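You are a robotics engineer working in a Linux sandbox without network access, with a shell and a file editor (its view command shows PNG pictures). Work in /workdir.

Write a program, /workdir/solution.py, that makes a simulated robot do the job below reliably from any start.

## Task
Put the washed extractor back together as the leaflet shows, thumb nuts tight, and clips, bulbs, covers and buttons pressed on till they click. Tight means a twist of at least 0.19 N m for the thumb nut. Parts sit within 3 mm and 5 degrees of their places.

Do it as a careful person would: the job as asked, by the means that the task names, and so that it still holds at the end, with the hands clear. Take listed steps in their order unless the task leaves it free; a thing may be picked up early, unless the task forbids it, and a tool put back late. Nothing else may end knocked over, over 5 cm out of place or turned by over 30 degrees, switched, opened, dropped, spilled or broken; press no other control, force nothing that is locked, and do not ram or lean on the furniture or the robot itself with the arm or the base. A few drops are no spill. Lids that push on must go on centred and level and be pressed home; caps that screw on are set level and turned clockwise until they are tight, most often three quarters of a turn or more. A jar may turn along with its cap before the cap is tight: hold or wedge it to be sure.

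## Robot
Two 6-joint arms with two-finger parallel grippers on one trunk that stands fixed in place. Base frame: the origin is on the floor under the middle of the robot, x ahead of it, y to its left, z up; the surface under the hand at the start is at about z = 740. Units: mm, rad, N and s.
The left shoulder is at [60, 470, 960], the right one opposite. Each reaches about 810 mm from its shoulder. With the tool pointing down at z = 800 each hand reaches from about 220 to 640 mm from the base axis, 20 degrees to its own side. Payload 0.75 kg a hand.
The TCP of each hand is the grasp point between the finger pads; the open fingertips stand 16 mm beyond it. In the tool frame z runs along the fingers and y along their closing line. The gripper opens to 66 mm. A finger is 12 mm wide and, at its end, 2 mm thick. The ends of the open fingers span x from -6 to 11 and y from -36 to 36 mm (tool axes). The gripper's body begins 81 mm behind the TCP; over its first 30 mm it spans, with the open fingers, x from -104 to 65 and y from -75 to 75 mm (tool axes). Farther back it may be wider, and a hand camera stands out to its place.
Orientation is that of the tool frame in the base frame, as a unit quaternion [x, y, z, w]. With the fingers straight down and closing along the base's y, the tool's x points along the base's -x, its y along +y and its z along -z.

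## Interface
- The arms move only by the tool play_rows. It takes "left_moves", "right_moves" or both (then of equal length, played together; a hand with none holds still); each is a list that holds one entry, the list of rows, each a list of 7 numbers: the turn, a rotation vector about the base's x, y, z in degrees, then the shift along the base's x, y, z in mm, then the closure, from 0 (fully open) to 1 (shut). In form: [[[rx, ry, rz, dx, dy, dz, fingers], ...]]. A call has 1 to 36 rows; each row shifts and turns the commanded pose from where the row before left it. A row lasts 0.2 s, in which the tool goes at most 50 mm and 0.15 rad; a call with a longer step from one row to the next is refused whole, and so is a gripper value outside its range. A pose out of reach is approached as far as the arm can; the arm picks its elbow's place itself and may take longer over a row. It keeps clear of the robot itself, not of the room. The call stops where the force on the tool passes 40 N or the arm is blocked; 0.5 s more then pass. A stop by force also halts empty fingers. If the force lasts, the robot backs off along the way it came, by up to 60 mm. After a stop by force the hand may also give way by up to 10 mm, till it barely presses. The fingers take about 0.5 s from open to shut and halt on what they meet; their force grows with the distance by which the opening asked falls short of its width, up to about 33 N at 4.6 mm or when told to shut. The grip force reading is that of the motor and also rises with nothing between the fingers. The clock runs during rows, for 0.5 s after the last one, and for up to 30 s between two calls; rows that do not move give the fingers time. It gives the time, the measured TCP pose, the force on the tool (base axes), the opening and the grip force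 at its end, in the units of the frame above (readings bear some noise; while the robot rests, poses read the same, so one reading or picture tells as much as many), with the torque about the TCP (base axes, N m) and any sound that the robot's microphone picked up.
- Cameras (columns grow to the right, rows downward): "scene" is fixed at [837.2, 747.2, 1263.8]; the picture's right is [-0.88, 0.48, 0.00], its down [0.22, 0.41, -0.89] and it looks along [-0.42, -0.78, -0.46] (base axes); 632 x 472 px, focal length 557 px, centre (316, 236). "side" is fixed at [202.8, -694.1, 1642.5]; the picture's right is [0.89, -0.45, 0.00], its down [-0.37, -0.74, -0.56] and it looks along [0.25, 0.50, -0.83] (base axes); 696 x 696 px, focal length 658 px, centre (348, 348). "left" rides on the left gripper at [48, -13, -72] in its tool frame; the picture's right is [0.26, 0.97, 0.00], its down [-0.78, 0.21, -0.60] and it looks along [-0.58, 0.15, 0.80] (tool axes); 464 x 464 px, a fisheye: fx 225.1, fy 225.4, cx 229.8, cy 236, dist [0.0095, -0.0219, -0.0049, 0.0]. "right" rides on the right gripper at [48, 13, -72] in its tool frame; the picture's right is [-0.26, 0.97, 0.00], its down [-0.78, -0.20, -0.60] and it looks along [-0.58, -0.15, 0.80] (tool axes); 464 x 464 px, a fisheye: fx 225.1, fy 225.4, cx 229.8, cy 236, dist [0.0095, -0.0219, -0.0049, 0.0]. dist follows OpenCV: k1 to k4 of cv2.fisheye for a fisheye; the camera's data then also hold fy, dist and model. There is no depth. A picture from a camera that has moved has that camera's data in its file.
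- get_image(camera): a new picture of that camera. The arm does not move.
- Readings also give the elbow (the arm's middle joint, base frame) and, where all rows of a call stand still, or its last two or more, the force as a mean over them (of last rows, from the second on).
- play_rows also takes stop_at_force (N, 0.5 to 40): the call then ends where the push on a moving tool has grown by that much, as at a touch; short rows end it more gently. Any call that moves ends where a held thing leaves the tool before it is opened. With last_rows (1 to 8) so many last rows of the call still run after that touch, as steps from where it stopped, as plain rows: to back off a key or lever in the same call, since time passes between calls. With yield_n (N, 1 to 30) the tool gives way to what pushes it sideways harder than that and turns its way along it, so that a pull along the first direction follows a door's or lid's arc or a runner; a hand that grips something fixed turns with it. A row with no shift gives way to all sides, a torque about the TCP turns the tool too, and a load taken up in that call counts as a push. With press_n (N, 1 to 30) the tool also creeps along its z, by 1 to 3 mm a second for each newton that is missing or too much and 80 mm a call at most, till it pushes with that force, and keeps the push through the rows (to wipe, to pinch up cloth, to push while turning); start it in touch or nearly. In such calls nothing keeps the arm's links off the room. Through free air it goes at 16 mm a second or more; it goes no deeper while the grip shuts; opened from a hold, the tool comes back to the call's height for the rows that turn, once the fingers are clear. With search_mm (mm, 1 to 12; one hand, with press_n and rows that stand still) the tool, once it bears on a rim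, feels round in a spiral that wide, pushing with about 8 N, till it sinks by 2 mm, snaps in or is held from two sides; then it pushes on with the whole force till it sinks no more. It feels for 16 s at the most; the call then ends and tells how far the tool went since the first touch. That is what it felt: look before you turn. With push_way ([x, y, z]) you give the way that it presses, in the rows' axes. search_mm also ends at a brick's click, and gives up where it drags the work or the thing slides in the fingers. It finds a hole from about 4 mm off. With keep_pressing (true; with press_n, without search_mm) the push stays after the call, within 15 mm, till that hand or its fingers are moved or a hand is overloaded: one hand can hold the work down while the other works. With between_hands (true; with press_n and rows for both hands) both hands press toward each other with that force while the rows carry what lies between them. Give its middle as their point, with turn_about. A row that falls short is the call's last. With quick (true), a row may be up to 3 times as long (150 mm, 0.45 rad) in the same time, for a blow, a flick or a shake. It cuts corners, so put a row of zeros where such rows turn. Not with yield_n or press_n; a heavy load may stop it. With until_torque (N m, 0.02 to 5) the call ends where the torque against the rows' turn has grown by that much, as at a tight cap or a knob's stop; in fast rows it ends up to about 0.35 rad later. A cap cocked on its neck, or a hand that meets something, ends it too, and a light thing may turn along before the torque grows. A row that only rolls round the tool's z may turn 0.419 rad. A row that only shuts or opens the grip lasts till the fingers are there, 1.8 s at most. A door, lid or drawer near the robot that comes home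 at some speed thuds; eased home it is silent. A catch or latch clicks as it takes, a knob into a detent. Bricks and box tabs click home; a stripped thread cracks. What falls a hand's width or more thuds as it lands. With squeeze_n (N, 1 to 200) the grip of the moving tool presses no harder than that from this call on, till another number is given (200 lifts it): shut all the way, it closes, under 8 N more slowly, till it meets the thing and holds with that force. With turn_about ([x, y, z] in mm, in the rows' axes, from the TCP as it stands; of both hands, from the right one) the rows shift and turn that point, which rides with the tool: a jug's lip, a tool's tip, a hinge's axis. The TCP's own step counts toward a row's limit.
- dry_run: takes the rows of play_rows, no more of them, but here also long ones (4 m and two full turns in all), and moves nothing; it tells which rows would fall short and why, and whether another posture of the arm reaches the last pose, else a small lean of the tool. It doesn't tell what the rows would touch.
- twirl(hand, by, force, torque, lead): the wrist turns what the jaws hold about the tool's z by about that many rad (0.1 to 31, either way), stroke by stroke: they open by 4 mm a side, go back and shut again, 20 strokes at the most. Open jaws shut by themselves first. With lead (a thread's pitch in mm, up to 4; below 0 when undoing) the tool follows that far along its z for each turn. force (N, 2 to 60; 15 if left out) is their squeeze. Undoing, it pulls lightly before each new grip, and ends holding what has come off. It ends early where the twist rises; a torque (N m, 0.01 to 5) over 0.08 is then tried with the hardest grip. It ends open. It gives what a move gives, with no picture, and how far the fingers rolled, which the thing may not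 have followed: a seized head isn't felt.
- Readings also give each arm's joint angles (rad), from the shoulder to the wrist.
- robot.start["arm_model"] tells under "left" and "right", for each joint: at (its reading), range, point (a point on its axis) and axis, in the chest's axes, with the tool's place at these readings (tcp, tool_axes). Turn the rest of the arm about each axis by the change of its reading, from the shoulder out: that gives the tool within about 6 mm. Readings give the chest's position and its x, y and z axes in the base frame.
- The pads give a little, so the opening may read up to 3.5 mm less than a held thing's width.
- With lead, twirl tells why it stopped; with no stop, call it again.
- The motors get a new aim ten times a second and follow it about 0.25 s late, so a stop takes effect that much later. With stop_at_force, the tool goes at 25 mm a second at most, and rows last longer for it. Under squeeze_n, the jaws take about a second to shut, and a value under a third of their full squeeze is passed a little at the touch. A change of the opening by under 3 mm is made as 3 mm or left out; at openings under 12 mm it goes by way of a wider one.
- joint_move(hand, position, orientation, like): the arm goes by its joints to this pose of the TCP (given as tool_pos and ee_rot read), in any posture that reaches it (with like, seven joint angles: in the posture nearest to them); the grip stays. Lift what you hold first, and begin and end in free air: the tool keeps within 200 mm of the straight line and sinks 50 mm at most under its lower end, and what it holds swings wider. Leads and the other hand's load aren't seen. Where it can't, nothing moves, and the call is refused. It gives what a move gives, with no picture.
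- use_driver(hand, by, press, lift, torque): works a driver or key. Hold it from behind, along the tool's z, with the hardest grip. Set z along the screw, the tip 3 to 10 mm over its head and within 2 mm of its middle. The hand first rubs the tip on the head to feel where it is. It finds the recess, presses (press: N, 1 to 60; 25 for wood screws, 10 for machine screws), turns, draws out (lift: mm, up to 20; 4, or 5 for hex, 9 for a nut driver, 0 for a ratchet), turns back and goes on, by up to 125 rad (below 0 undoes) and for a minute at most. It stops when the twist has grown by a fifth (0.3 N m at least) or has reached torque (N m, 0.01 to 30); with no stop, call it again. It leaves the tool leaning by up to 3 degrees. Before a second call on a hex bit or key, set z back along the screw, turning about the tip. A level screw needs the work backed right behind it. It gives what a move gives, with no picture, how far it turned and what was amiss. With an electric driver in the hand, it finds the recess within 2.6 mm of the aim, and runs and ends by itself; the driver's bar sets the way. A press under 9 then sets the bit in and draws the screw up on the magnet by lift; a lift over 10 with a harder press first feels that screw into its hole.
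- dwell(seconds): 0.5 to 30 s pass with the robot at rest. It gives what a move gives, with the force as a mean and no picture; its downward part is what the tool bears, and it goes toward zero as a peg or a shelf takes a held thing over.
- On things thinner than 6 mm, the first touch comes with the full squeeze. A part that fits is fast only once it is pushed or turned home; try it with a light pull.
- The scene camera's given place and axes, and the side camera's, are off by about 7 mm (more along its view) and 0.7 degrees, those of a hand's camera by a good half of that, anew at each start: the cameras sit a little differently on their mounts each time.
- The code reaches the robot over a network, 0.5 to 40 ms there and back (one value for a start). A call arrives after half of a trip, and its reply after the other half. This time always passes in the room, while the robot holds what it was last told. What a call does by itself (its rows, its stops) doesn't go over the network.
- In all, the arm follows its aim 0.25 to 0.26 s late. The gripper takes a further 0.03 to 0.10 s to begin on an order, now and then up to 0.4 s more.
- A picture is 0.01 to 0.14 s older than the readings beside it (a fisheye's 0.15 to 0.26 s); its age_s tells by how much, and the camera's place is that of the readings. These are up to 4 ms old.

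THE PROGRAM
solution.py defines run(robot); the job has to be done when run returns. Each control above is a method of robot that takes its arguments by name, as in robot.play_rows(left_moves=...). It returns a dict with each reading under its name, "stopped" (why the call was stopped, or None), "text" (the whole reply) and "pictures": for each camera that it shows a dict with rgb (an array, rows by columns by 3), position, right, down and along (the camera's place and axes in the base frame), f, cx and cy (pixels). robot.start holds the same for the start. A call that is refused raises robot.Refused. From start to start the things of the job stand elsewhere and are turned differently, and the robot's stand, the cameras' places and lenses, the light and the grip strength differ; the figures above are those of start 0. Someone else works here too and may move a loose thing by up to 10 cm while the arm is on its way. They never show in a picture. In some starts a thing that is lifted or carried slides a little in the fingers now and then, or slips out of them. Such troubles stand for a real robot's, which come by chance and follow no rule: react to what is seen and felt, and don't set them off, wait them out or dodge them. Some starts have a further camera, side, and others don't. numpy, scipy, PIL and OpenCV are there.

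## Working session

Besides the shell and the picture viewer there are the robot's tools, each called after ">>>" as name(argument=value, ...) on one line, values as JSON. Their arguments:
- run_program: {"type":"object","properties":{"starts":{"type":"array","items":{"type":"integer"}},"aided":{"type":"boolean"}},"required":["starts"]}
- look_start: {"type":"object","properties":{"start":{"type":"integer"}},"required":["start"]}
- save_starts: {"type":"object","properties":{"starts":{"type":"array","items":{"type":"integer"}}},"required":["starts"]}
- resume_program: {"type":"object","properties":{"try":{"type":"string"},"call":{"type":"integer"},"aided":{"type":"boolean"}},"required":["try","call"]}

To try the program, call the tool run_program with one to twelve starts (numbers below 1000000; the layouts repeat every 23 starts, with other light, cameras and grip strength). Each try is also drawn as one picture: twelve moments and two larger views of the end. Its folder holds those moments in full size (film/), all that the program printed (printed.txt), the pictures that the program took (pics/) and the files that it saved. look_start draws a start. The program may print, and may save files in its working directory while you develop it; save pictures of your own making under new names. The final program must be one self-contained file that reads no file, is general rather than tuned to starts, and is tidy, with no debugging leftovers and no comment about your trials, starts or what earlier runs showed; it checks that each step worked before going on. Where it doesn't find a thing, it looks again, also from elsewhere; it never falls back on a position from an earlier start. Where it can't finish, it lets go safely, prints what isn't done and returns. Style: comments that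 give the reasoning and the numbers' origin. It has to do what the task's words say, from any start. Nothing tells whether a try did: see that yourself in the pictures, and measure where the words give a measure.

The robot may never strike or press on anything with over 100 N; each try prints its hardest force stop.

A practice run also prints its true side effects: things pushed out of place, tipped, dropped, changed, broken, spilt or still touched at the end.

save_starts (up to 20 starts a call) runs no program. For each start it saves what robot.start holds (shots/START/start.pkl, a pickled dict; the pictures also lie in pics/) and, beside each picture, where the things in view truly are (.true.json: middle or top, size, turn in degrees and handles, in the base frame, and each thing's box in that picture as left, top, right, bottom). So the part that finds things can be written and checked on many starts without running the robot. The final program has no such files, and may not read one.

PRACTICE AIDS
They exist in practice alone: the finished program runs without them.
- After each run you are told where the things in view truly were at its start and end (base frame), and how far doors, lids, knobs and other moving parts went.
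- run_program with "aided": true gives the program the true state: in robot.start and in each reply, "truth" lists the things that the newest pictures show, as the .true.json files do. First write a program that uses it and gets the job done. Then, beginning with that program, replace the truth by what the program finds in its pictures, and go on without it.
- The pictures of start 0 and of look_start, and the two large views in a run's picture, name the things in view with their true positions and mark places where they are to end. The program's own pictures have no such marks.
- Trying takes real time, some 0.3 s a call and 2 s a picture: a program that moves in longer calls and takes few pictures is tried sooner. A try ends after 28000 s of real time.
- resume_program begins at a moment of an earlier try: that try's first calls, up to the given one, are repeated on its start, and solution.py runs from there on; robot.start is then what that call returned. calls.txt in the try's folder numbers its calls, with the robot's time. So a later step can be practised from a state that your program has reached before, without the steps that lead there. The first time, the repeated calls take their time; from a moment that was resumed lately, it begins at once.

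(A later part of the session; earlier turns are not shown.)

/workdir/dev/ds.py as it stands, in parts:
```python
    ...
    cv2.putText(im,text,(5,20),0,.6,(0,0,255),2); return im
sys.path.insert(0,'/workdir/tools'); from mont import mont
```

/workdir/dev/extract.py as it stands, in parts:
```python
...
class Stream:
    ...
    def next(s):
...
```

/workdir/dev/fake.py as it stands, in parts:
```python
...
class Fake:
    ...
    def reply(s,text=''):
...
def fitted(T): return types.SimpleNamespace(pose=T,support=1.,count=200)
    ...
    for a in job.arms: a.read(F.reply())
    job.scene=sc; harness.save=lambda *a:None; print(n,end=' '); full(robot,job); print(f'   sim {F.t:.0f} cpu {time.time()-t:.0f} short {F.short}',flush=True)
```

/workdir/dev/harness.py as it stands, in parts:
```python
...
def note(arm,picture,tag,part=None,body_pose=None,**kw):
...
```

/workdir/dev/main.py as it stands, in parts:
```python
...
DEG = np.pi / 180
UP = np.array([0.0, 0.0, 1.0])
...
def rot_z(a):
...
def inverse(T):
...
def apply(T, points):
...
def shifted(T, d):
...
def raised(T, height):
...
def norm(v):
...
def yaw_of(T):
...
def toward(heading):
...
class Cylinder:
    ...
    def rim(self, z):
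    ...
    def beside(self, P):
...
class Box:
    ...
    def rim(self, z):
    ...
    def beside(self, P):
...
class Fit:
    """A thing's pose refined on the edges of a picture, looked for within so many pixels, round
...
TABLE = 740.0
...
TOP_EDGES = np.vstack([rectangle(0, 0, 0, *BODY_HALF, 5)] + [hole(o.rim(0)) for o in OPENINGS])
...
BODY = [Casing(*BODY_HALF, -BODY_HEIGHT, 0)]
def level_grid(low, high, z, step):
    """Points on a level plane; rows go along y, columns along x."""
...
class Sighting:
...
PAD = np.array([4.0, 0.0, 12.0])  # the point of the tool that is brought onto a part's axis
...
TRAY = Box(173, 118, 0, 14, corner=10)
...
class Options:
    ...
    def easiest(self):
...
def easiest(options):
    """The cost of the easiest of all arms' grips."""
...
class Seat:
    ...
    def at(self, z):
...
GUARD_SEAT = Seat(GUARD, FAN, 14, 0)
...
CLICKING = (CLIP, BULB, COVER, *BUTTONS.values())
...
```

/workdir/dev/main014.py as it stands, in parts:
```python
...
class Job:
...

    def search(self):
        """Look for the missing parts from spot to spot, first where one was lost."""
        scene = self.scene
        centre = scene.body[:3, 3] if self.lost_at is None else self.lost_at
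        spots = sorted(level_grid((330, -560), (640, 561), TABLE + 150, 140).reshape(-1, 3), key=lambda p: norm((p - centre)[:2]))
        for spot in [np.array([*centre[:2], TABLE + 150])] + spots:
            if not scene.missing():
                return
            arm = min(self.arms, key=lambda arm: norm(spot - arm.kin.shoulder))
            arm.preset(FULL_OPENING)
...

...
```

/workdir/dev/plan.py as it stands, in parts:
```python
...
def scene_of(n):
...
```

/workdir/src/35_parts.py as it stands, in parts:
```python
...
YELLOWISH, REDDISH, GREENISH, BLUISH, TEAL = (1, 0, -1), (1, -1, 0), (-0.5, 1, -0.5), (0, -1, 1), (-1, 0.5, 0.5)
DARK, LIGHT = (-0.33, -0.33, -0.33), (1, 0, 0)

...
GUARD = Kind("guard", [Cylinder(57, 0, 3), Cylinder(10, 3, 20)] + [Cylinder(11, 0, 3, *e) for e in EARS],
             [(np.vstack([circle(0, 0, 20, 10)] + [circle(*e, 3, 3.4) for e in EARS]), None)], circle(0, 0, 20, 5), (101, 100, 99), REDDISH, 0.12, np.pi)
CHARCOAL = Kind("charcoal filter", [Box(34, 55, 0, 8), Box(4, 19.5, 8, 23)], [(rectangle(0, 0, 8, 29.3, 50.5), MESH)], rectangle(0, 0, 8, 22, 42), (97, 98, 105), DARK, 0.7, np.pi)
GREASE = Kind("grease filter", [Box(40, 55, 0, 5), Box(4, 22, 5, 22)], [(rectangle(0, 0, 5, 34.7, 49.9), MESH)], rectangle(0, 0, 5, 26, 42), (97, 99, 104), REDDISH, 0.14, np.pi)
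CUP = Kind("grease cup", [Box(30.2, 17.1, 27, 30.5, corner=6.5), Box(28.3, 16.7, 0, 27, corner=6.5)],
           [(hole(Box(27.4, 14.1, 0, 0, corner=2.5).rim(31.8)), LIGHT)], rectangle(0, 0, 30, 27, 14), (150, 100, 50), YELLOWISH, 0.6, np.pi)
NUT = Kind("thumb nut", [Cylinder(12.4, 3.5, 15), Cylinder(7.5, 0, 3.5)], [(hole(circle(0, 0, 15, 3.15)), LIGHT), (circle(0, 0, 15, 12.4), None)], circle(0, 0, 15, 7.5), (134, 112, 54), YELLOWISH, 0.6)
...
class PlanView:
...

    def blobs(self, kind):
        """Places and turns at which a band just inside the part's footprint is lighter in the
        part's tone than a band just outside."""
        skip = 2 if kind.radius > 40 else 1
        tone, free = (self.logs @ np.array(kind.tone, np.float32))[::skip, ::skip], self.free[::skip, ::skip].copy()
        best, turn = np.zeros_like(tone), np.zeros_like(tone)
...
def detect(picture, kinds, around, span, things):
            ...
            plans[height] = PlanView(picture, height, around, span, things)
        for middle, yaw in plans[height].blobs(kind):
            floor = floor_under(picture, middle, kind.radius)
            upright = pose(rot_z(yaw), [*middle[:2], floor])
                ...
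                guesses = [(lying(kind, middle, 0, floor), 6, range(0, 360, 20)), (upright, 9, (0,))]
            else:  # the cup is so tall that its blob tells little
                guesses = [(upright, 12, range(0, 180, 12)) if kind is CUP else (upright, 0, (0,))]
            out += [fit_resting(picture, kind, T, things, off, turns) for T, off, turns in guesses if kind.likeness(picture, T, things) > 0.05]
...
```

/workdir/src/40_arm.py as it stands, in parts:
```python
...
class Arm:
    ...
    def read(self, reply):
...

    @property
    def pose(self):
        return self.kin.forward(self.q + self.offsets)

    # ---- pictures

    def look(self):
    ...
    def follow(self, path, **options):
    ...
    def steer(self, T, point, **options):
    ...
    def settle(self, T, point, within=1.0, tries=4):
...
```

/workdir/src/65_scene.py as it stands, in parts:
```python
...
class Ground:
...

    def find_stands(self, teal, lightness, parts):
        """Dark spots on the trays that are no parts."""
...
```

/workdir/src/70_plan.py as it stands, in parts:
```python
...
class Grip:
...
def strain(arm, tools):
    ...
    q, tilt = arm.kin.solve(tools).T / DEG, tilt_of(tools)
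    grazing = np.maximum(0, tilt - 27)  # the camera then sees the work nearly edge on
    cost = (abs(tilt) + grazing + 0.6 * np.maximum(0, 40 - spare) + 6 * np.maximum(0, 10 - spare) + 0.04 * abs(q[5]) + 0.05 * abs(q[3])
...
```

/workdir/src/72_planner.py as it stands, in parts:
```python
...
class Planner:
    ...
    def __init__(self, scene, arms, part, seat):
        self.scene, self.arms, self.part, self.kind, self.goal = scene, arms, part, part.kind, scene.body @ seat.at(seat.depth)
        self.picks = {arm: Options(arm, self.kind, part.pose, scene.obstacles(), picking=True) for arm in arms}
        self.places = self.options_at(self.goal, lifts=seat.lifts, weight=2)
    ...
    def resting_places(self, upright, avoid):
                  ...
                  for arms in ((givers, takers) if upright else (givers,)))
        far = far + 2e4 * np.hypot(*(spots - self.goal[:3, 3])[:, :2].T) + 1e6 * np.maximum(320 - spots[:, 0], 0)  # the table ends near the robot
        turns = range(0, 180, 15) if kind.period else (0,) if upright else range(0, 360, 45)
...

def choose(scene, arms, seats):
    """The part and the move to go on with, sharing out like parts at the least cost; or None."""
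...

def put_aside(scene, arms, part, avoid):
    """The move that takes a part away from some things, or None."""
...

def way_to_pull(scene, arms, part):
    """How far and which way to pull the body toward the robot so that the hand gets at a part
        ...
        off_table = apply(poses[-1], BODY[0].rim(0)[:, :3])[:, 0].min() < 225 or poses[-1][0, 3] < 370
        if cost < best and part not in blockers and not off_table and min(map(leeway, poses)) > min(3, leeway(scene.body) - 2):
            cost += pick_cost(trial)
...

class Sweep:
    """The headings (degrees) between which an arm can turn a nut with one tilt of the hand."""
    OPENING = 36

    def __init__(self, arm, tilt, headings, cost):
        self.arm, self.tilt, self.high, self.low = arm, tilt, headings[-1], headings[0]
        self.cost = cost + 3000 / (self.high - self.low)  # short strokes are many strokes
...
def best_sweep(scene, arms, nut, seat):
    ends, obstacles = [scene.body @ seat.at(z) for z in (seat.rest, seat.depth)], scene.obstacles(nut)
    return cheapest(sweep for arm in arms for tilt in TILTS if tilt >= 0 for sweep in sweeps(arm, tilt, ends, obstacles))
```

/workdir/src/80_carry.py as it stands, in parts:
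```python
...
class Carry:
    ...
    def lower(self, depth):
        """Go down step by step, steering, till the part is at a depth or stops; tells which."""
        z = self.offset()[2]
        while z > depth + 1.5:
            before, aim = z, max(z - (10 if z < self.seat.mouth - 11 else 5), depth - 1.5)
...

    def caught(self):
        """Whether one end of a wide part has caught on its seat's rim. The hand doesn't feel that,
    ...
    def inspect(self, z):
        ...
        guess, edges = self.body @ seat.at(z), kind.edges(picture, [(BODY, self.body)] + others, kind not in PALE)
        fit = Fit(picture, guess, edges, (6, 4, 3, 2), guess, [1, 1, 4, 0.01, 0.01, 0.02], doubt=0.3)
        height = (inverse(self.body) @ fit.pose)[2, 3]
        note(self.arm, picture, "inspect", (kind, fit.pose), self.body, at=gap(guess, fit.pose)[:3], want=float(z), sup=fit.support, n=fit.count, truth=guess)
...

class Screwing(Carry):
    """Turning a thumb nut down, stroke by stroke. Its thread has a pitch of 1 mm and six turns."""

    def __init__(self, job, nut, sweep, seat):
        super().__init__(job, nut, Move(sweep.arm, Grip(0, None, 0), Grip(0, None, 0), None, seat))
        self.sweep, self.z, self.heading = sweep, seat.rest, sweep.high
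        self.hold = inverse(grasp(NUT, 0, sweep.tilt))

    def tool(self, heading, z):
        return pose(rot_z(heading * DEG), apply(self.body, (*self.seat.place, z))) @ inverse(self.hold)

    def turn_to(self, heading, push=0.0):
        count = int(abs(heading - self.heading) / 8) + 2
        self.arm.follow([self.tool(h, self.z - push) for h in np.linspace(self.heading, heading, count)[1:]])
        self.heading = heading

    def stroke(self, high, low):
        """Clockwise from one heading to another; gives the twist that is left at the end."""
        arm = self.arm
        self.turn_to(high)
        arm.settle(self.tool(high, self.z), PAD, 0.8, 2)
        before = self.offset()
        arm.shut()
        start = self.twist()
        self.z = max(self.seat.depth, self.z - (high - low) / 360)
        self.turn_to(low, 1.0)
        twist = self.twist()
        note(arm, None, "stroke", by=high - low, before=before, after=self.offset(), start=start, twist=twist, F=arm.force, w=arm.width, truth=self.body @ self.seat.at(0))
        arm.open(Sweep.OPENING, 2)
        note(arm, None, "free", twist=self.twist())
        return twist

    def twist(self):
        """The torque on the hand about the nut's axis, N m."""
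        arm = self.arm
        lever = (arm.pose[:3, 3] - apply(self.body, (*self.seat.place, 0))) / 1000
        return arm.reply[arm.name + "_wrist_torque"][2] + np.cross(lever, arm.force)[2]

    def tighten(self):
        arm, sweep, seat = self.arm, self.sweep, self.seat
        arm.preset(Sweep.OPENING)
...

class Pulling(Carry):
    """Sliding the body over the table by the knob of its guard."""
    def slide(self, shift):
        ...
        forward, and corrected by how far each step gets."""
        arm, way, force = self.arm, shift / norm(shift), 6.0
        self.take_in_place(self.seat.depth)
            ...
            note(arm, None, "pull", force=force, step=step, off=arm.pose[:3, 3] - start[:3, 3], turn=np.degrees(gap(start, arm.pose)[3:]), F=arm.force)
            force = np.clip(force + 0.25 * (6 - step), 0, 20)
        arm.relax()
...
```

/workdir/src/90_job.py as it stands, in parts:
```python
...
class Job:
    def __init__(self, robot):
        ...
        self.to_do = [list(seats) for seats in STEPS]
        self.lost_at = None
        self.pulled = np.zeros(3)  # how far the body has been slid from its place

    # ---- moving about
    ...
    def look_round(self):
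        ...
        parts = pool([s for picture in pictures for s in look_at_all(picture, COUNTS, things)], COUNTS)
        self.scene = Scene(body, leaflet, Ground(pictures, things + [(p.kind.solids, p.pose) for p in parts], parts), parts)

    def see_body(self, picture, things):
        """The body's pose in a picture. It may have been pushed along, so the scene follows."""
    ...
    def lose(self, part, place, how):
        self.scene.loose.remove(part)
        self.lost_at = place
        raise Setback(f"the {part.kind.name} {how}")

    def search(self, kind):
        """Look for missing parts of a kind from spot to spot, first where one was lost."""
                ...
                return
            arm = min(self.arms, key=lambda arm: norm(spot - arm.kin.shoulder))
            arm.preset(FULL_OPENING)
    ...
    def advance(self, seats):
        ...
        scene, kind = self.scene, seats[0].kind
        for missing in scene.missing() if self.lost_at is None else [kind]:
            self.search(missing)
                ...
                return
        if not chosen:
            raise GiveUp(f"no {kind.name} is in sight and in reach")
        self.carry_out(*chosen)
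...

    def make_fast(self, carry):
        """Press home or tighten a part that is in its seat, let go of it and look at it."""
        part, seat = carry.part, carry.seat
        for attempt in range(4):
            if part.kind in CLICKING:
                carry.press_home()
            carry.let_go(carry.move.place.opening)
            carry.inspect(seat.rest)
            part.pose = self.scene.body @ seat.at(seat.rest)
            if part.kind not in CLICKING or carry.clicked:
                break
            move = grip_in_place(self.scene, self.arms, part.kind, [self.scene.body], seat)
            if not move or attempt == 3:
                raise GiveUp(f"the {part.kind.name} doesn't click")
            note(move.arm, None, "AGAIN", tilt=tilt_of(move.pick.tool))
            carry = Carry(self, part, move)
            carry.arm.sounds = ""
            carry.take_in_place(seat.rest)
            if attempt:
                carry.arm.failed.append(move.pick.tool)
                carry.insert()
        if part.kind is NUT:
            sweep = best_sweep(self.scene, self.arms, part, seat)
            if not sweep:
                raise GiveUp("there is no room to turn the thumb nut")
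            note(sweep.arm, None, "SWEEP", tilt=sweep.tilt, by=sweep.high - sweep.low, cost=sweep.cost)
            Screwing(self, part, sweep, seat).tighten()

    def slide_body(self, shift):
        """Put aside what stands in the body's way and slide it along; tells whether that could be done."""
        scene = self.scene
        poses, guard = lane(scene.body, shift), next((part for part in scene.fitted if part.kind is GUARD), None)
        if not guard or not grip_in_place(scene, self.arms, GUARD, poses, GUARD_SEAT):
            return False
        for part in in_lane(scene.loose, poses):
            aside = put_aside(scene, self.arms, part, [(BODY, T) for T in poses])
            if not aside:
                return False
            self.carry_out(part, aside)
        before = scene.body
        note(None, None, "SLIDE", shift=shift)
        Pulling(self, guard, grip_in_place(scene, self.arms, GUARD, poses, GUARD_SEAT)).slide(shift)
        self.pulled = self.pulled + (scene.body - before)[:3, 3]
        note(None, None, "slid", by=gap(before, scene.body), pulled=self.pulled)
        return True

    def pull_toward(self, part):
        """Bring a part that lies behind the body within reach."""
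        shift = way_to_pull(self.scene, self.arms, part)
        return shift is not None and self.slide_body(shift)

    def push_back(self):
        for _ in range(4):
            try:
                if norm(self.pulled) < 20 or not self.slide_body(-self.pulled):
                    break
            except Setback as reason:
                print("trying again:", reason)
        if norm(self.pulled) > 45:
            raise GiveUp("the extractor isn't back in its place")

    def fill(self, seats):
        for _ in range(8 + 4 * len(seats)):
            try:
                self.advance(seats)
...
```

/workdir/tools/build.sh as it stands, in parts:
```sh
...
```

View /workdir/v/m1.png

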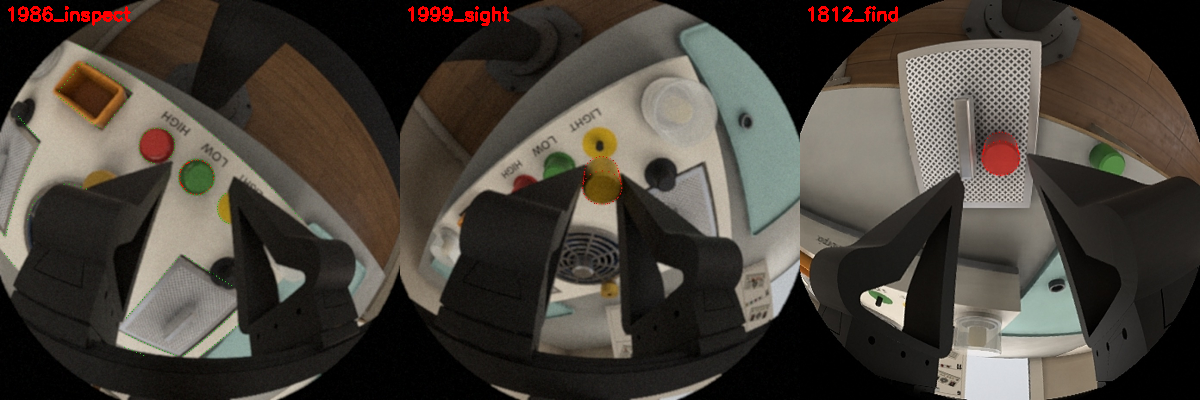

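```bash
cd /workdir; python3 - <<'E'
def sub(p,a,b,n=1):
    s=open(p).read(); assert s.count(a)>=1,(p,a); open(p,'w').write(s.replace(a,b) if n==0 else s.replace(a,b,n))
def between(p,a,b,new):
    s=open(p).read(); i=s.index(a); j=s.index(b,i) if b else len(s); open(p,'w').write(s[:i]+new+s[j:])
P='src/35_parts.py'
sub(P,"DARK, LIGHT = (-0.33, -0.33, -0.33), (1, 0, 0)","DARK, LIGHT, GREYISH = (-0.33, -0.33, -0.33), (1, 0, 0), (1, -0.5, 0)")
sub(P,"(97, 99, 104), REDDISH, 0.14, np.pi)","(97, 99, 104), GREYISH, 0.15, np.pi)")
sub(P,'''    def blobs(self, kind):
        """Places and turns at which a band just inside the part's footprint is lighter in the
        part's tone than a band just outside."""
        skip = 2 if kind.radius > 40 else 1
        tone, free = (self.logs @ np.array(kind.tone, np.float32))[::skip, ::skip], self.free[::skip, ::skip].copy()''',
'''    def blobs(self, kind, mix):
        """Places and turns at which a band just inside the part's footprint is lighter in a mix
        of the colours than a band just outside."""
        skip = 2 if kind.radius > 40 else 1
        tone, free = (self.logs @ np.array(mix, np.float32))[::skip, ::skip], self.free[::skip, ::skip].copy()''')
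sub(P,"        for middle, yaw in plans[height].blobs(kind):\n","""        mixes = [kind.tone] + [LIGHT] * (kind is GUARD)  # on the grey table it differs in lightness alone
        for middle, yaw in (blob for mix in mixes for blob in plans[height].blobs(kind, mix)):
""")
sub(P,'''            else:  # the cup is so tall that its blob tells little
                guesses = [(upright, 12, range(0, 180, 12)) if kind is CUP else (upright, 0, (0,))]''',
'''            else:  # the cup is so tall and the guard so open that their blobs tell little
                guesses = [(upright, *{CUP: (12, range(0, 180, 12)), GUARD: (6, range(0, 180, 9))}.get(kind, (0, (0,))))]''')

P='src/70_plan.py'
sub(P,"grazing = np.maximum(0, tilt - 27)  # the camera then sees the work nearly edge on","grazing = np.maximum(0, tilt - 27) + 2 * np.maximum(0, tilt - 40)  # the camera then sees the work nearly edge on")

P='src/72_planner.py'
sub(P,'''        self.scene, self.arms, self.part, self.kind, self.goal = scene, arms, part, part.kind, scene.body @ seat.at(seat.depth)
''','''        self.scene, self.arms, self.part, self.kind, self.seat = scene, arms, part, part.kind, seat
        self.goal = scene.body @ seat.at(seat.depth)
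''')
between(P,"def choose(","def put_aside(",'''def share_out(scene, arms, seats):
    """The ways to share like parts out among their seats, each a list of plans; the cheapest first."""
    parts = [part for part in scene.loose if part.kind is seats[0].kind]
    plans = {(part, seat): Planner(scene, arms, part, seat) for part in parts for seat in seats}
    shares = [sorted((plans[pair] for pair in zip(some, order)), key=lambda plan: plan.estimate)
              for some in itertools.permutations(parts, min(len(parts), len(seats))) for order in itertools.permutations(seats)]
    return sorted(shares, key=lambda share: sum(min(plan.estimate, 999) for plan in share))


def choose(scene, arms, seats):
    """The part and the move to go on with, or None."""
    return next(((plan.part, plan.move) for share in share_out(scene, arms, seats) for plan in share if plan.move), None)


''')
between(P,"def way_to_pull(","class Sweep:",'''def way_to_pull(scene, arms, steps):
    """How far and which way to pull the body toward the robot, so that far seats come nearer and
    the hand gets at what lies behind it; None if the steps to come gain little by that."""
    hard = [plan for seats in steps if seats for plan in share_out(scene, arms, seats)[0] if plan.estimate > 130]

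    def burden(trial):
        return sum(min((Planner(trial, arms, plan.part, plan.seat) if plan.part in trial.loose else plan).estimate, 500) for plan in hard)

    def leeway(T):
        return min((TRAY.beside(apply(inverse(tray) @ T, TOP_EDGES[:, :3])).min() for tray in scene.ground.trays), default=99)

    best, found = burden(scene) - Planner.DETOUR, None
    for length, heading in itertools.product(range(30, 106, 15), np.arange(150, 211, 7.5) * DEG):
        shift = (length + 10) * toward(heading)  # the pull may end short
        poses, trial = lane(scene.body, shift), copy.copy(scene)
        blockers = in_lane(scene.loose, poses)
        trial.body, trial.loose = shifted(scene.body, length * toward(heading)), [p for p in scene.loose if p not in blockers]
        cost = 0.4 * length + 15 * len(blockers) + 2 * max(0, 20 - min(map(leeway, poses)))
        off_table = apply(poses[-1], BODY[0].rim(0)[:, :3])[:, 0].min() < 225 or poses[-1][0, 3] < 370
        if cost + 50 * len(hard) < best and not off_table and min(map(leeway, poses)) > min(3, leeway(scene.body) - 2):
            cost += burden(trial)
            if cost < best:
                best, found = cost, shift
    return found


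''')
sub(P,'''    OPENING = 36

''','''    OPENING = 36
    PLUMB = 1.08  # at this tilt the wrist stands over the nut, so that the last joint alone turns

''')
sub(P,"for tilt in TILTS if tilt >= 0 for sweep","for tilt in (Sweep.PLUMB, *TILTS) if tilt > 0 for sweep")

P='src/80_carry.py'
between(P,"        z = self.offset()[2]\n        while z > depth","    def caught(",'''        z, stalls = self.offset()[2], 0
        while z > depth + 1.5 and stalls < 2:  # once, it may just be the shoulder that sticks
            before, aim = z, max(z - (10 if z < self.seat.mouth - 11 else 5), depth - 1.5)
            self.aim(aim)
            z = self.offset()[2]
            note(self.arm, None, "lower", at=self.offset())
            stalls += before - z < min(2.5, 0.5 * (before - aim))
        return z < depth + 2

''')
sub(P,"        fit = Fit(picture, guess, edges, (6, 4, 3, 2), guess, [1, 1, 4, 0.01, 0.01, 0.02], doubt=0.3)\n",
"""        play = 2.5 if kind.period else 1
        fit = Fit(picture, guess, edges, (6, 4, 3, 2), guess, [play, play, 4, 0.01, 0.01, 0.02], doubt=0.3)
""")
between(P,"class Screwing(","class Pulling(",'''class Screwing(Carry):
    """Turning a thumb nut down, stroke by stroke. Its thread has a pitch of 1 mm and six turns;
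    it is tight some 15 degrees after it has come down. The fingers then slip on it at about
    0.35 N m, so a stroke too many does no harm."""
    FIRM = 0.27  # N m; the joints' friction alone reads up to 0.22

    def __init__(self, job, nut, sweep, seat, z):
        super().__init__(job, nut, Move(sweep.arm, Grip(0, None, 0), Grip(0, None, 0), None, seat))
        self.sweep, self.z, self.heading = sweep, z, sweep.high
        self.hold = inverse(raised(grasp(NUT, 0, sweep.tilt), 2))  # the fingertips stay clear of the guard's ears

    def tool(self, heading, lift=0.0):
        return pose(rot_z(heading * DEG), apply(self.body, (*self.seat.place, self.z + lift))) @ inverse(self.hold)

    def turn_to(self, heading, lift):
        count = int(abs(heading - self.heading) / 8) + 2
        self.arm.follow([self.tool(h, lift) for h in np.linspace(self.heading, heading, count)[1:]])
        self.heading = heading

    def twist(self):
        """The torque on the hand about the nut's axis, N m."""
        arm = self.arm
        lever = (arm.pose[:3, 3] - apply(self.body, (*self.seat.place, 0))) / 1000
        return arm.reply[arm.name + "_wrist_torque"][2] + np.cross(lever, arm.force)[2]

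    def stroke(self, high, low, lift):
        """Go back to one heading, so many mm over the nut, and turn it clockwise to another. Gives
        the twist that is left at the end, or None if the fingers didn't have the nut."""
        arm, twist = self.arm, None
        self.turn_to(high, lift)
        seen = self.inspect(self.z)
        if seen is not None:
            self.z = np.clip(0.7 * self.z + 0.3 * seen, self.seat.depth, self.seat.rest)
        if lift:
            arm.steer(self.tool(high, 14), PAD)
        arm.settle(self.tool(high), PAD, 0.8, 3)
        before = self.offset()
        if norm(before - self.z * UP) < 3.5:
            arm.shut()
            width = arm.width
            if abs(arm.width - 2 * NUT.radius) < 4:
                self.z = max(self.seat.depth, self.z - (high - low) / 360)
                self.turn_to(low, -1)
                twist = self.twist() if abs(arm.width - 2 * NUT.radius) < 4 else None
            note(arm, None, "stroke", by=high - low, z=float(self.z), before=before, after=self.offset(), twist=twist, F=arm.force, w0=width, w=arm.width)
            arm.open(Sweep.OPENING, 2)
        note(arm, None, "free", twist=self.twist(), missed=twist is None)
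        return twist

    def tighten(self):
        """Tells whether the nut ended down and tight. Strokes are short near the end, where the
        hand would otherwise roll off the nut."""
        sweep, left = self.sweep, self.z - self.seat.depth  # turns to go
        self.arm.preset(Sweep.OPENING)
        self.job.travel(self.arm, self.tool(sweep.high, 30))
        middle, lift, firm, misses = (sweep.high + sweep.low) / 2, 30, 0, 0
        while firm < 3 and left > -1.5 and misses < 6:
            half = min(sweep.high - middle, max(22.5, 180 * (left - 0.4)))
            twist = self.stroke(middle + half, middle - half, lift)
            lift, misses = (30, misses + 1) if twist is None else (0, misses)
            if twist is not None:
                left -= half / 180
                firm += left < 0.4 and twist > self.FIRM
        self.let_go(Sweep.OPENING)
        note(self.arm, None, "TIGHT", left=float(left), firm=firm, misses=misses, z=float(self.z))
        if misses < 6 and self.z < self.seat.depth + 1.5:
            return True
        self.arm.failed.append(self.tool(middle))
        return False


''')
sub(P,"shift / norm(shift), 6.0","shift / norm(shift), 12.0")
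sub(P,"force = np.clip(force + 0.25 * (6 - step), 0, 20)","force = np.clip(force + 0.4 * (5 - step), 0, 30)")

P='src/90_job.py'
sub(P,'''        self.lost_at = None
        self.pulled = np.zeros(3)  # how far the body has been slid from its place
''','''        self.home = None  # where the body stood at first
        self.search_from = None  # where to begin looking for a part that has gone missing
''')
sub(P,"for p in parts], parts), parts)\n","for p in parts], parts), parts)\n        self.home = self.search_from = body[:3, 3]\n")
sub(P,"        self.lost_at = place\n","        self.search_from = place\n")
between(P,"    def search(","            arm = min(self.arms",'''    def search(self):
        """Look for missing parts from spot to spot, first where one was lost."""
        scene = self.scene
        centre, self.search_from = self.home if self.search_from is None else self.search_from, None
        spots = sorted(level_grid((330, -560), (640, 561), TABLE + 150, 140).reshape(-1, 3), key=lambda p: norm((p - centre)[:2]))
        for spot in [np.array([*centre[:2], TABLE + 150])] + spots:
            if not scene.missing():
                return
''')
between(P,"        for missing in scene.missing() if","        if not chosen:\n            raise GiveUp(f\"no {kind",'''        if self.search_from is not None or kind in scene.missing():
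            self.search()
        chosen = choose(scene, self.arms, seats)
        if cost_of(chosen and chosen[1]) > 150 and self.pull_nearer():
            return
        if cost_of(chosen and chosen[1]) > 200:
            chosen = make_room(scene, self.arms, seats, cost_of(chosen and chosen[1])) or chosen
''')
between(P,"    def make_fast(","    def slide_body(",'''    def make_fast(self, carry):
        """Press home or tighten a part that is in its seat. One that doesn't get fast is taken
        again, and put in anew unless it merely has to be pressed from a better side."""
        part, seat, clicks = carry.part, carry.seat, carry.kind in CLICKING
        for attempt in range(4):
            if attempt:
                carry = self.take_again(part, seat)
                if attempt > clicks:
                    carry.arm.failed.append(carry.move.pick.tool)
                    if not carry.insert():
                        carry.lower(seat.rest)
            if clicks:
                carry.press_home()
            carry.let_go(carry.move.place.opening)
            height = carry.inspect(seat.rest)
            part.pose = self.scene.body @ seat.at(seat.rest)
            sits = carry.clicked if clicks else height is not None and height < seat.rest + 8
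            if sits and (part.kind is not NUT or self.screw_down(part, seat)):
                return
        raise GiveUp(f"the {part.kind.name} doesn't get fast")

    def take_again(self, part, seat):
        move = grip_in_place(self.scene, self.arms, part.kind, [self.scene.body], seat)
        if not move:
            raise GiveUp(f"the {part.kind.name} can't be taken again")
        note(move.arm, None, "AGAIN", tilt=tilt_of(move.pick.tool))
        carry = Carry(self, part, move)
        carry.arm.sounds = ""
        carry.take_in_place(seat.rest)
        return carry

    def screw_down(self, nut, seat):
        """Tighten a nut; tells whether it has taken the thread."""
        z = seat.rest
        for _ in range(3):
            sweep = best_sweep(self.scene, self.arms, nut, seat)
            if not sweep:
                break
            note(sweep.arm, None, "SWEEP", tilt=sweep.tilt, by=sweep.high - sweep.low, cost=sweep.cost)
            screwing = Screwing(self, nut, sweep, seat, z)
            if screwing.tighten():
                return True
            if screwing.turned > 3 and screwing.z > seat.rest - 1.5:
                return False
            z = screwing.z
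        raise GiveUp("a thumb nut doesn't get tight")

''')
between(P,"    def slide_body(","    def fill(",'''    def slide_body(self, shift):
        """Put aside what stands in the body's way and slide it along; tells whether that could be done."""
        scene = self.scene
        poses, guard = lane(scene.body, shift), next(part for part in scene.fitted if part.kind is GUARD)
        if not grip_in_place(scene, self.arms, GUARD, poses, GUARD_SEAT):
            return False
        for part in in_lane(scene.loose, poses):
            aside = put_aside(scene, self.arms, part, [(BODY, T) for T in poses])
            if not aside:
                return False
            self.carry_out(part, aside)
        note(None, None, "SLIDE", shift=shift)
        Pulling(self, guard, grip_in_place(scene, self.arms, GUARD, poses, GUARD_SEAT)).slide(shift)
        note(None, None, "slid", off=scene.body[:3, 3] - self.home, yaw=yaw_of(scene.body) / DEG)
        return True

    def pull_nearer(self):
        """Once a nut holds the guard, the body can be pulled by its knob; tells whether it was."""
        if sum(part.kind is NUT for part in self.scene.fitted) < 2:
            return False
        shift = way_to_pull(self.scene, self.arms, self.to_do)
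        return shift is not None and self.slide_body(shift)

    def push_back(self):
        """The body may end 50 mm from its place; half of that is left as a margin."""
        for _ in range(4):
            way = (self.home - self.scene.body[:3, 3]) * [1, 1, 0]
            try:
                if norm(way) < 25 or not self.slide_body(way * (1 - 8 / norm(way))):
                    break
            except Setback as reason:
                print("trying again:", reason)
        if norm(self.home - self.scene.body[:3, 3]) > 45:
            raise GiveUp("the extractor isn't back in its place")

''')
P='src/80_carry.py'
sub(P,"        self.sweep, self.z, self.heading = sweep, z, sweep.high\n","        self.sweep, self.z, self.heading, self.turned = sweep, z, sweep.high, 0.0\n")
sub(P,'''        sweep, left = self.sweep, self.z - self.seat.depth  # turns to go
''','''        sweep, turns = self.sweep, self.z - self.seat.depth
''')
sub(P,"while firm < 3 and left > -1.5 and misses < 6:","while firm < 3 and self.turned < turns + 1.5 and misses < 6:")
sub(P,"180 * (left - 0.4)","180 * (turns - 0.4 - self.turned)")
sub(P,'''                left -= half / 180
                firm += left < 0.4 and twist > self.FIRM''','''                self.turned += half / 180
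                firm += self.turned > turns - 0.4 and twist > self.FIRM''')
sub(P,"left=float(left)","turned=float(self.turned)")
E
bash tools/build.sh; grep -n "def mont" -A12 tools/mont.py | head -20; python3 dev/fake.py 0 9 12 2>&1 | tail
```

```text
2:def mont(files,out,cols=3,size=640,crop=None):
3-    t=[]
4-    for f in files:
5-        im=cv2.imread(f) if isinstance(f,str) else f
6-        if crop: im=im[crop[1]:crop[3],crop[0]:crop[2]]
7-        im=cv2.resize(im,(size,int(size*im.shape[0]/im.shape[1])),interpolation=cv2.INTER_CUBIC)
8-        if isinstance(f,str): cv2.putText(im,os.path.basename(f)[:-4],(5,20),0,.6,(0,0,255),2)
9-        t.append(im)
10-    h=max(a.shape[0] for a in t)
11-    t=[np.pad(a,((0,h-a.shape[0]),(0,0),(0,0))) for a in t]
12-    while len(t)%cols: t.append(np.zeros_like(t[0]))
13-    cv2.imwrite(out,np.vstack([np.hstack(t[i:i+cols]) for i in range(0,len(t),cols)]))
14-if __name__=='__main__':
0 END ["unsupported operand type(s) for -: 'float' and 'NoneType'", 'back']
   sim 1019 cpu 13 short 0
9 END ["unsupported operand type(s) for -: 'float' and 'NoneType'", 'back']
   sim 1115 cpu 17 short 0
12 END ["unsupported operand type(s) for -: 'float' and 'NoneType'", 'back']
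   sim 1070 cpu 15 short 0
```

```bash
cd /workdir; sed -i 's/job.scene=sc; harness.save/job.scene=sc; job.home=sc.body[:3,3]; harness.save/' dev/fake.py; cat >> dev/fake.py <<'E'
    L=open('notes.txt').read().split('\n'); import re; o=[]; n=0
    for l in L:
        if ' SLIDE' in l: o.append('SLIDE'+re.sub(r'\.\d','',l.split('shift=')[1]))
        m=re.search(r'(\w) MOVE (.*) at=.*tilts=\[(\S+) (\S+)\] cost=(\S+) to=(\S+)',l)
        if m:
            n+=1
            if float(m[4])>33 and not 'bulb' in m[2] or float(m[5])>190 and m[6]=='seat': o.append(f"{m[2][:5]}:{m[1]}{float(m[3]):.0f}/{float(m[4]):.0f}{'' if m[6]=='seat' else '>'}c{float(m[5]):.0f}")
        m=re.search(r'SWEEP +tilt=(\S+) by=(\S+)',l)
        if m and float(m[1])>30: o.append(f'sweep{m[1]}/{float(m[2]):.0f}')
    print('  ',n,'moves',' '.join(o),flush=True)
E
(python3 dev/fake.py 0 1 2 3 4 5 6 7 8 9 10 11 > /tmp/fa.txt 2>&1 &  python3 dev/fake.py 12 13 14 15 16 17 18 19 20 21 22 > /tmp/fb.txt 2>&1; wait); cat /tmp/fa.txt /tmp/fb.txt | tr -d '\n' | sed -E 's/([0-9]+ END)/\n\1/g; s/ +/ /g; s/short 0//g'
```

```text
0 END [] sim 1266 cpu 15  28 moves SLIDE[-114 15 0] SLIDE[104 -13 0]
1 END [] sim 1253 cpu 11  23 moves sweep36/
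752 END [] sim 1352 cpu 14  24 moves sweep40/
603 END [] sim 1191 cpu 11  24 moves 
4 END [] sim 1340 cpu 15  26 moves SLIDE[-84 11 0] SLIDE[74 -8 0]
5 END [] sim 1217 cpu 12  25 moves 
6 END [] sim 1335 cpu 13  24 moves sweep40/75 SLIDE[-67 -18 0] SLIDE[60 22 0]
7 END [] sim 1334 cpu 19  29 moves 
8 END [] sim 1241 cpu 18  26 moves SLIDE[-34 -20 0] SLIDE[35 6 0]
9 END [] sim 1361 cpu 27  29 moves SLIDE[-114 15 0] SLIDE[104 -13 0]
10 END [] sim 1394 cpu 17  23 moves thumb:r36/36c199 sweep40/
4511 END [] sim 1215 cpu 14  23 moves 
12 END [] sim 1358 cpu 15  23 moves sweep32/75 SLIDE[-54 -7 0] sweep32/75 clip:r40/40c242 SLIDE[43 21 0]
13 END [] sim 1327 cpu 14  27 moves SLIDE[-99 13 0] SLIDE[91 -11 0]
14 END [] sim 1237 cpu 17  27 moves SLIDE[-96 -25 0] SLIDE[87 22 0]
15 END [] sim 1279 cpu 10  22 moves SLIDE[-37 -15 0] SLIDE[38 1 0]
16 END [] sim 1373 cpu 11  24 moves sweep32/75 SLIDE[-99 -13 0] SLIDE[93 13 0]
17 END [] sim 1266 cpu 15  26 moves SLIDE[-114 15 0] SLIDE[104 -13 0]
18 END [] sim 1217 cpu 16  26 moves SLIDE[-99 13 0] SLIDE[90 -12 0]
19 END [] sim 1302 cpu 18  27 moves SLIDE[-100 0 0] green:r40/40c243 SLIDE[91 -0 0]
20 END [] sim 1383 cpu 14  25 moves sweep32/75 SLIDE[-111 29 0] SLIDE[105 -28 0]
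21 END [] sim 1172 cpu 15  24 moves 
22 END [] sim 1310 cpu 40  27 moves SLIDE[-115 0 0] greas:l48/48>c330 SLIDE[109 -0 0]
```

```bash
cd /workdir; cat > /tmp/t.py <<'E'
import sys; sys.path.insert(0,'/workdir/dev')
from plan import *
for n in range(23):
    arms,sc=scene_of(n); o=[]
    for step in STEPS:
        for p in share_out(sc,arms,step)[0]:
            a,b=easiest(p.picks),easiest(p.places)
            if a>90 or b>115: o.append(f"{p.kind.name[:4]}{a:.0f}+{b:.0f}={p.estimate:.0f}")
        if step[0].kind in (IMPELLER,GUARD,NUT):
            for p in share_out(sc,arms,step)[0]: sc.loose.remove(p.part); sc.fitted.append(Sighting(p.kind,p.seat.at(p.seat.depth),1))
    s=best_sweep(sc,arms,[f for f in sc.fitted if f.pose[1,3]>90][0],STEPS[3][1])
    print(n,f'sweep{s.tilt}/{s.high-s.low:.0f}',' '.join(o))
E
python3 /tmp/t.py
```

```text
0 sweep27/105 
1 sweep36/75 
2 sweep40/60 
3 sweep27/90 
4 sweep36/75 bulbinf+8=inf
5 sweep27/90 
6 sweep40/75 bulb159+8=167 bulbinf+8=inf
7 sweep21/105 
8 sweep1.08/240 char17+172=241 grea14+149=214
9 sweep32/75 char34+144=278 grea57+126=283
10 sweep40/45 thum7+140=199
11 sweep27/90 
12 sweep44/45 thum7+158=235 clip102+12=214 greeinf+9=inf
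13 sweep40/75 bulbinf+8=inf
14 sweep27/90 bulb145+8=153
15 sweep27/75 bulbinf+8=inf
16 sweep40/45 thum7+134=241
17 sweep32/75 char33+128=261 grea53+118=271 bulb93+8=102
18 sweep27/90 
19 sweep21/105 greeinf+8=inf
20 sweep44/45 thum7+152=260
21 sweep27/90 
22 sweep32/75 char54+157=311 grea122+130=352 bulbinf+8=inf
```

```bash
cd /workdir; cat > /tmp/ed.py <<'E'
def sub(p,a,b,n=1):
    s=open(p).read(); assert s.count(a)>=1,(p,a); open(p,'w').write(s.replace(a,b) if n==0 else s.replace(a,b,n))
def between(p,a,b,new):
    s=open(p).read(); i=s.index(a); j=s.index(b,i) if b else len(s); open(p,'w').write(s[:i]+new+s[j:])
E
cp /tmp/ed.py tools/ed.py; python3 - <<'E'
import sys; sys.path.insert(0,'/workdir/tools')
from ed import *
P='src/72_planner.py'
sub(P,"    hard = [plan for seats in steps if seats for plan in share_out(scene, arms, seats)[0] if plan.estimate > 130]\n",
"""    plans = [plan for seats in steps if seats for plan in share_out(scene, arms, seats)[0]]
    hard = [plan for plan in plans if max(easiest(plan.picks), easiest(plan.places)) > 115]  # at the very end of the reach, or hemmed in
""")
sub(P,"best, found = burden(scene) - Planner.DETOUR, None","best, found = burden(scene) - 25, None")
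sub(P,"cost = 0.4 * length + 15 * len(blockers)","cost = 0.4 * length + 10 * len(blockers)")
sub(P,"off_table = apply(poses[-1], BODY[0].rim(0)[:, :3])[:, 0].min() < 225 or poses[-1][0, 3] < 370",
"off_table = apply(poses[-1], BODY[0].rim(0)[:, :3])[:, 0].min() < max(225, scene.ground.front - 40)")
sub(P,"if cost + 50 * len(hard) < best and","if cost < best and")
sub(P," + 1e6 * np.maximum(320 - spots[:, 0], 0)  # the table ends near the robot"," + 1e6 * np.maximum(scene.ground.front + 45 - spots[:, 0], 0)")
P='src/65_scene.py'
sub(P,'''    def find_stands(''','''    @property
    def front(self):
        """Where the table begins, along x."""
        return self.grid[0, np.argmax(np.isfinite(self.floor[np.abs(self.grid[:, 0, 1]) < 450]).mean(0) > 0.5), 0]

    def find_stands(''')
E
bash tools/build.sh; python3 - <<'E'
import sys; sys.path.insert(0,'/workdir/dev')
from plan import *
print([int(scene_of(n)[1].ground.front) for n in range(23)])
E
cat > tools/fakeall.sh <<'E'
cd /workdir; (python3 dev/fake.py 0 1 2 3 4 5 6 7 8 9 10 11 > /tmp/fa.txt 2>&1 &  python3 dev/fake.py 12 13 14 15 16 17 18 19 20 21 22 > /tmp/fb.txt 2>&1; wait); cat /tmp/fa.txt /tmp/fb.txt | paste - - - | sed -E 's/[ \t]+/ /g; s/short 0//g; s/END \[\] sim [0-9]+//'
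E
bash tools/fakeall.sh
```

```text
[260, 256, 304, 260, 260, 260, 260, 252, 260, 312, 304, 256, 300, 308, 260, 256, 304, 304, 264, 260, 304, 252, 356]
0  cpu 15  26 moves greas:l-35/-35c225
1  cpu 15  23 moves sweep36/75
2  cpu 16  24 moves sweep40/60
3  cpu 12  24 moves 
4  cpu 17  26 moves SLIDE[-84 11 0] SLIDE[74 -8 0]
5  cpu 15  25 moves 
6  cpu 18  24 moves sweep40/75 SLIDE[-67 -18 0] SLIDE[60 22 0]
7  cpu 21  29 moves 
8  cpu 21  26 moves SLIDE[-34 -20 0] SLIDE[35 6 0]
9  cpu 23  29 moves SLIDE[-111 29 0] SLIDE[100 -27 0]
10  cpu 17  26 moves SLIDE[-106 -44 0] SLIDE[99 41 0]
11  cpu 12  23 moves 
12  cpu 14  23 moves sweep32/75 SLIDE[-54 -7 0] sweep32/75 clip:r40/40c242 SLIDE[43 21 0]
13  cpu 16  25 moves SLIDE[-39 -5 0] thumb:r40/40c219 sweep36/75 SLIDE[32 24 0]
14  cpu 20  27 moves SLIDE[-53 -14 0] SLIDE[48 6 0]
15  cpu 13  23 moves SLIDE[-54 -7 0] SLIDE[45 -1 0]
16  cpu 13  24 moves sweep32/75 SLIDE[-99 -13 0] SLIDE[93 13 0]
17  cpu 18  26 moves SLIDE[-114 15 0] SLIDE[104 -13 0]
18  cpu 15  24 moves 
19  cpu 20  27 moves SLIDE[-70 0 0] green:r40/40c243 SLIDE[61 -2 0]
20  cpu 16  25 moves sweep32/75 SLIDE[-114 15 0] SLIDE[107 -14 0]
21  cpu 13  24 moves 
22  cpu 35  27 moves SLIDE[-99 13 0] greas:l48/48>c330 greas:r36/36c208 SLIDE[92 -12 0]
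```

```bash
cd /workdir; cat solution.py
```

```text
import sys; sys.path.insert(0,'/workdir/dev')
from harness import *
def run(robot): full(robot)
```

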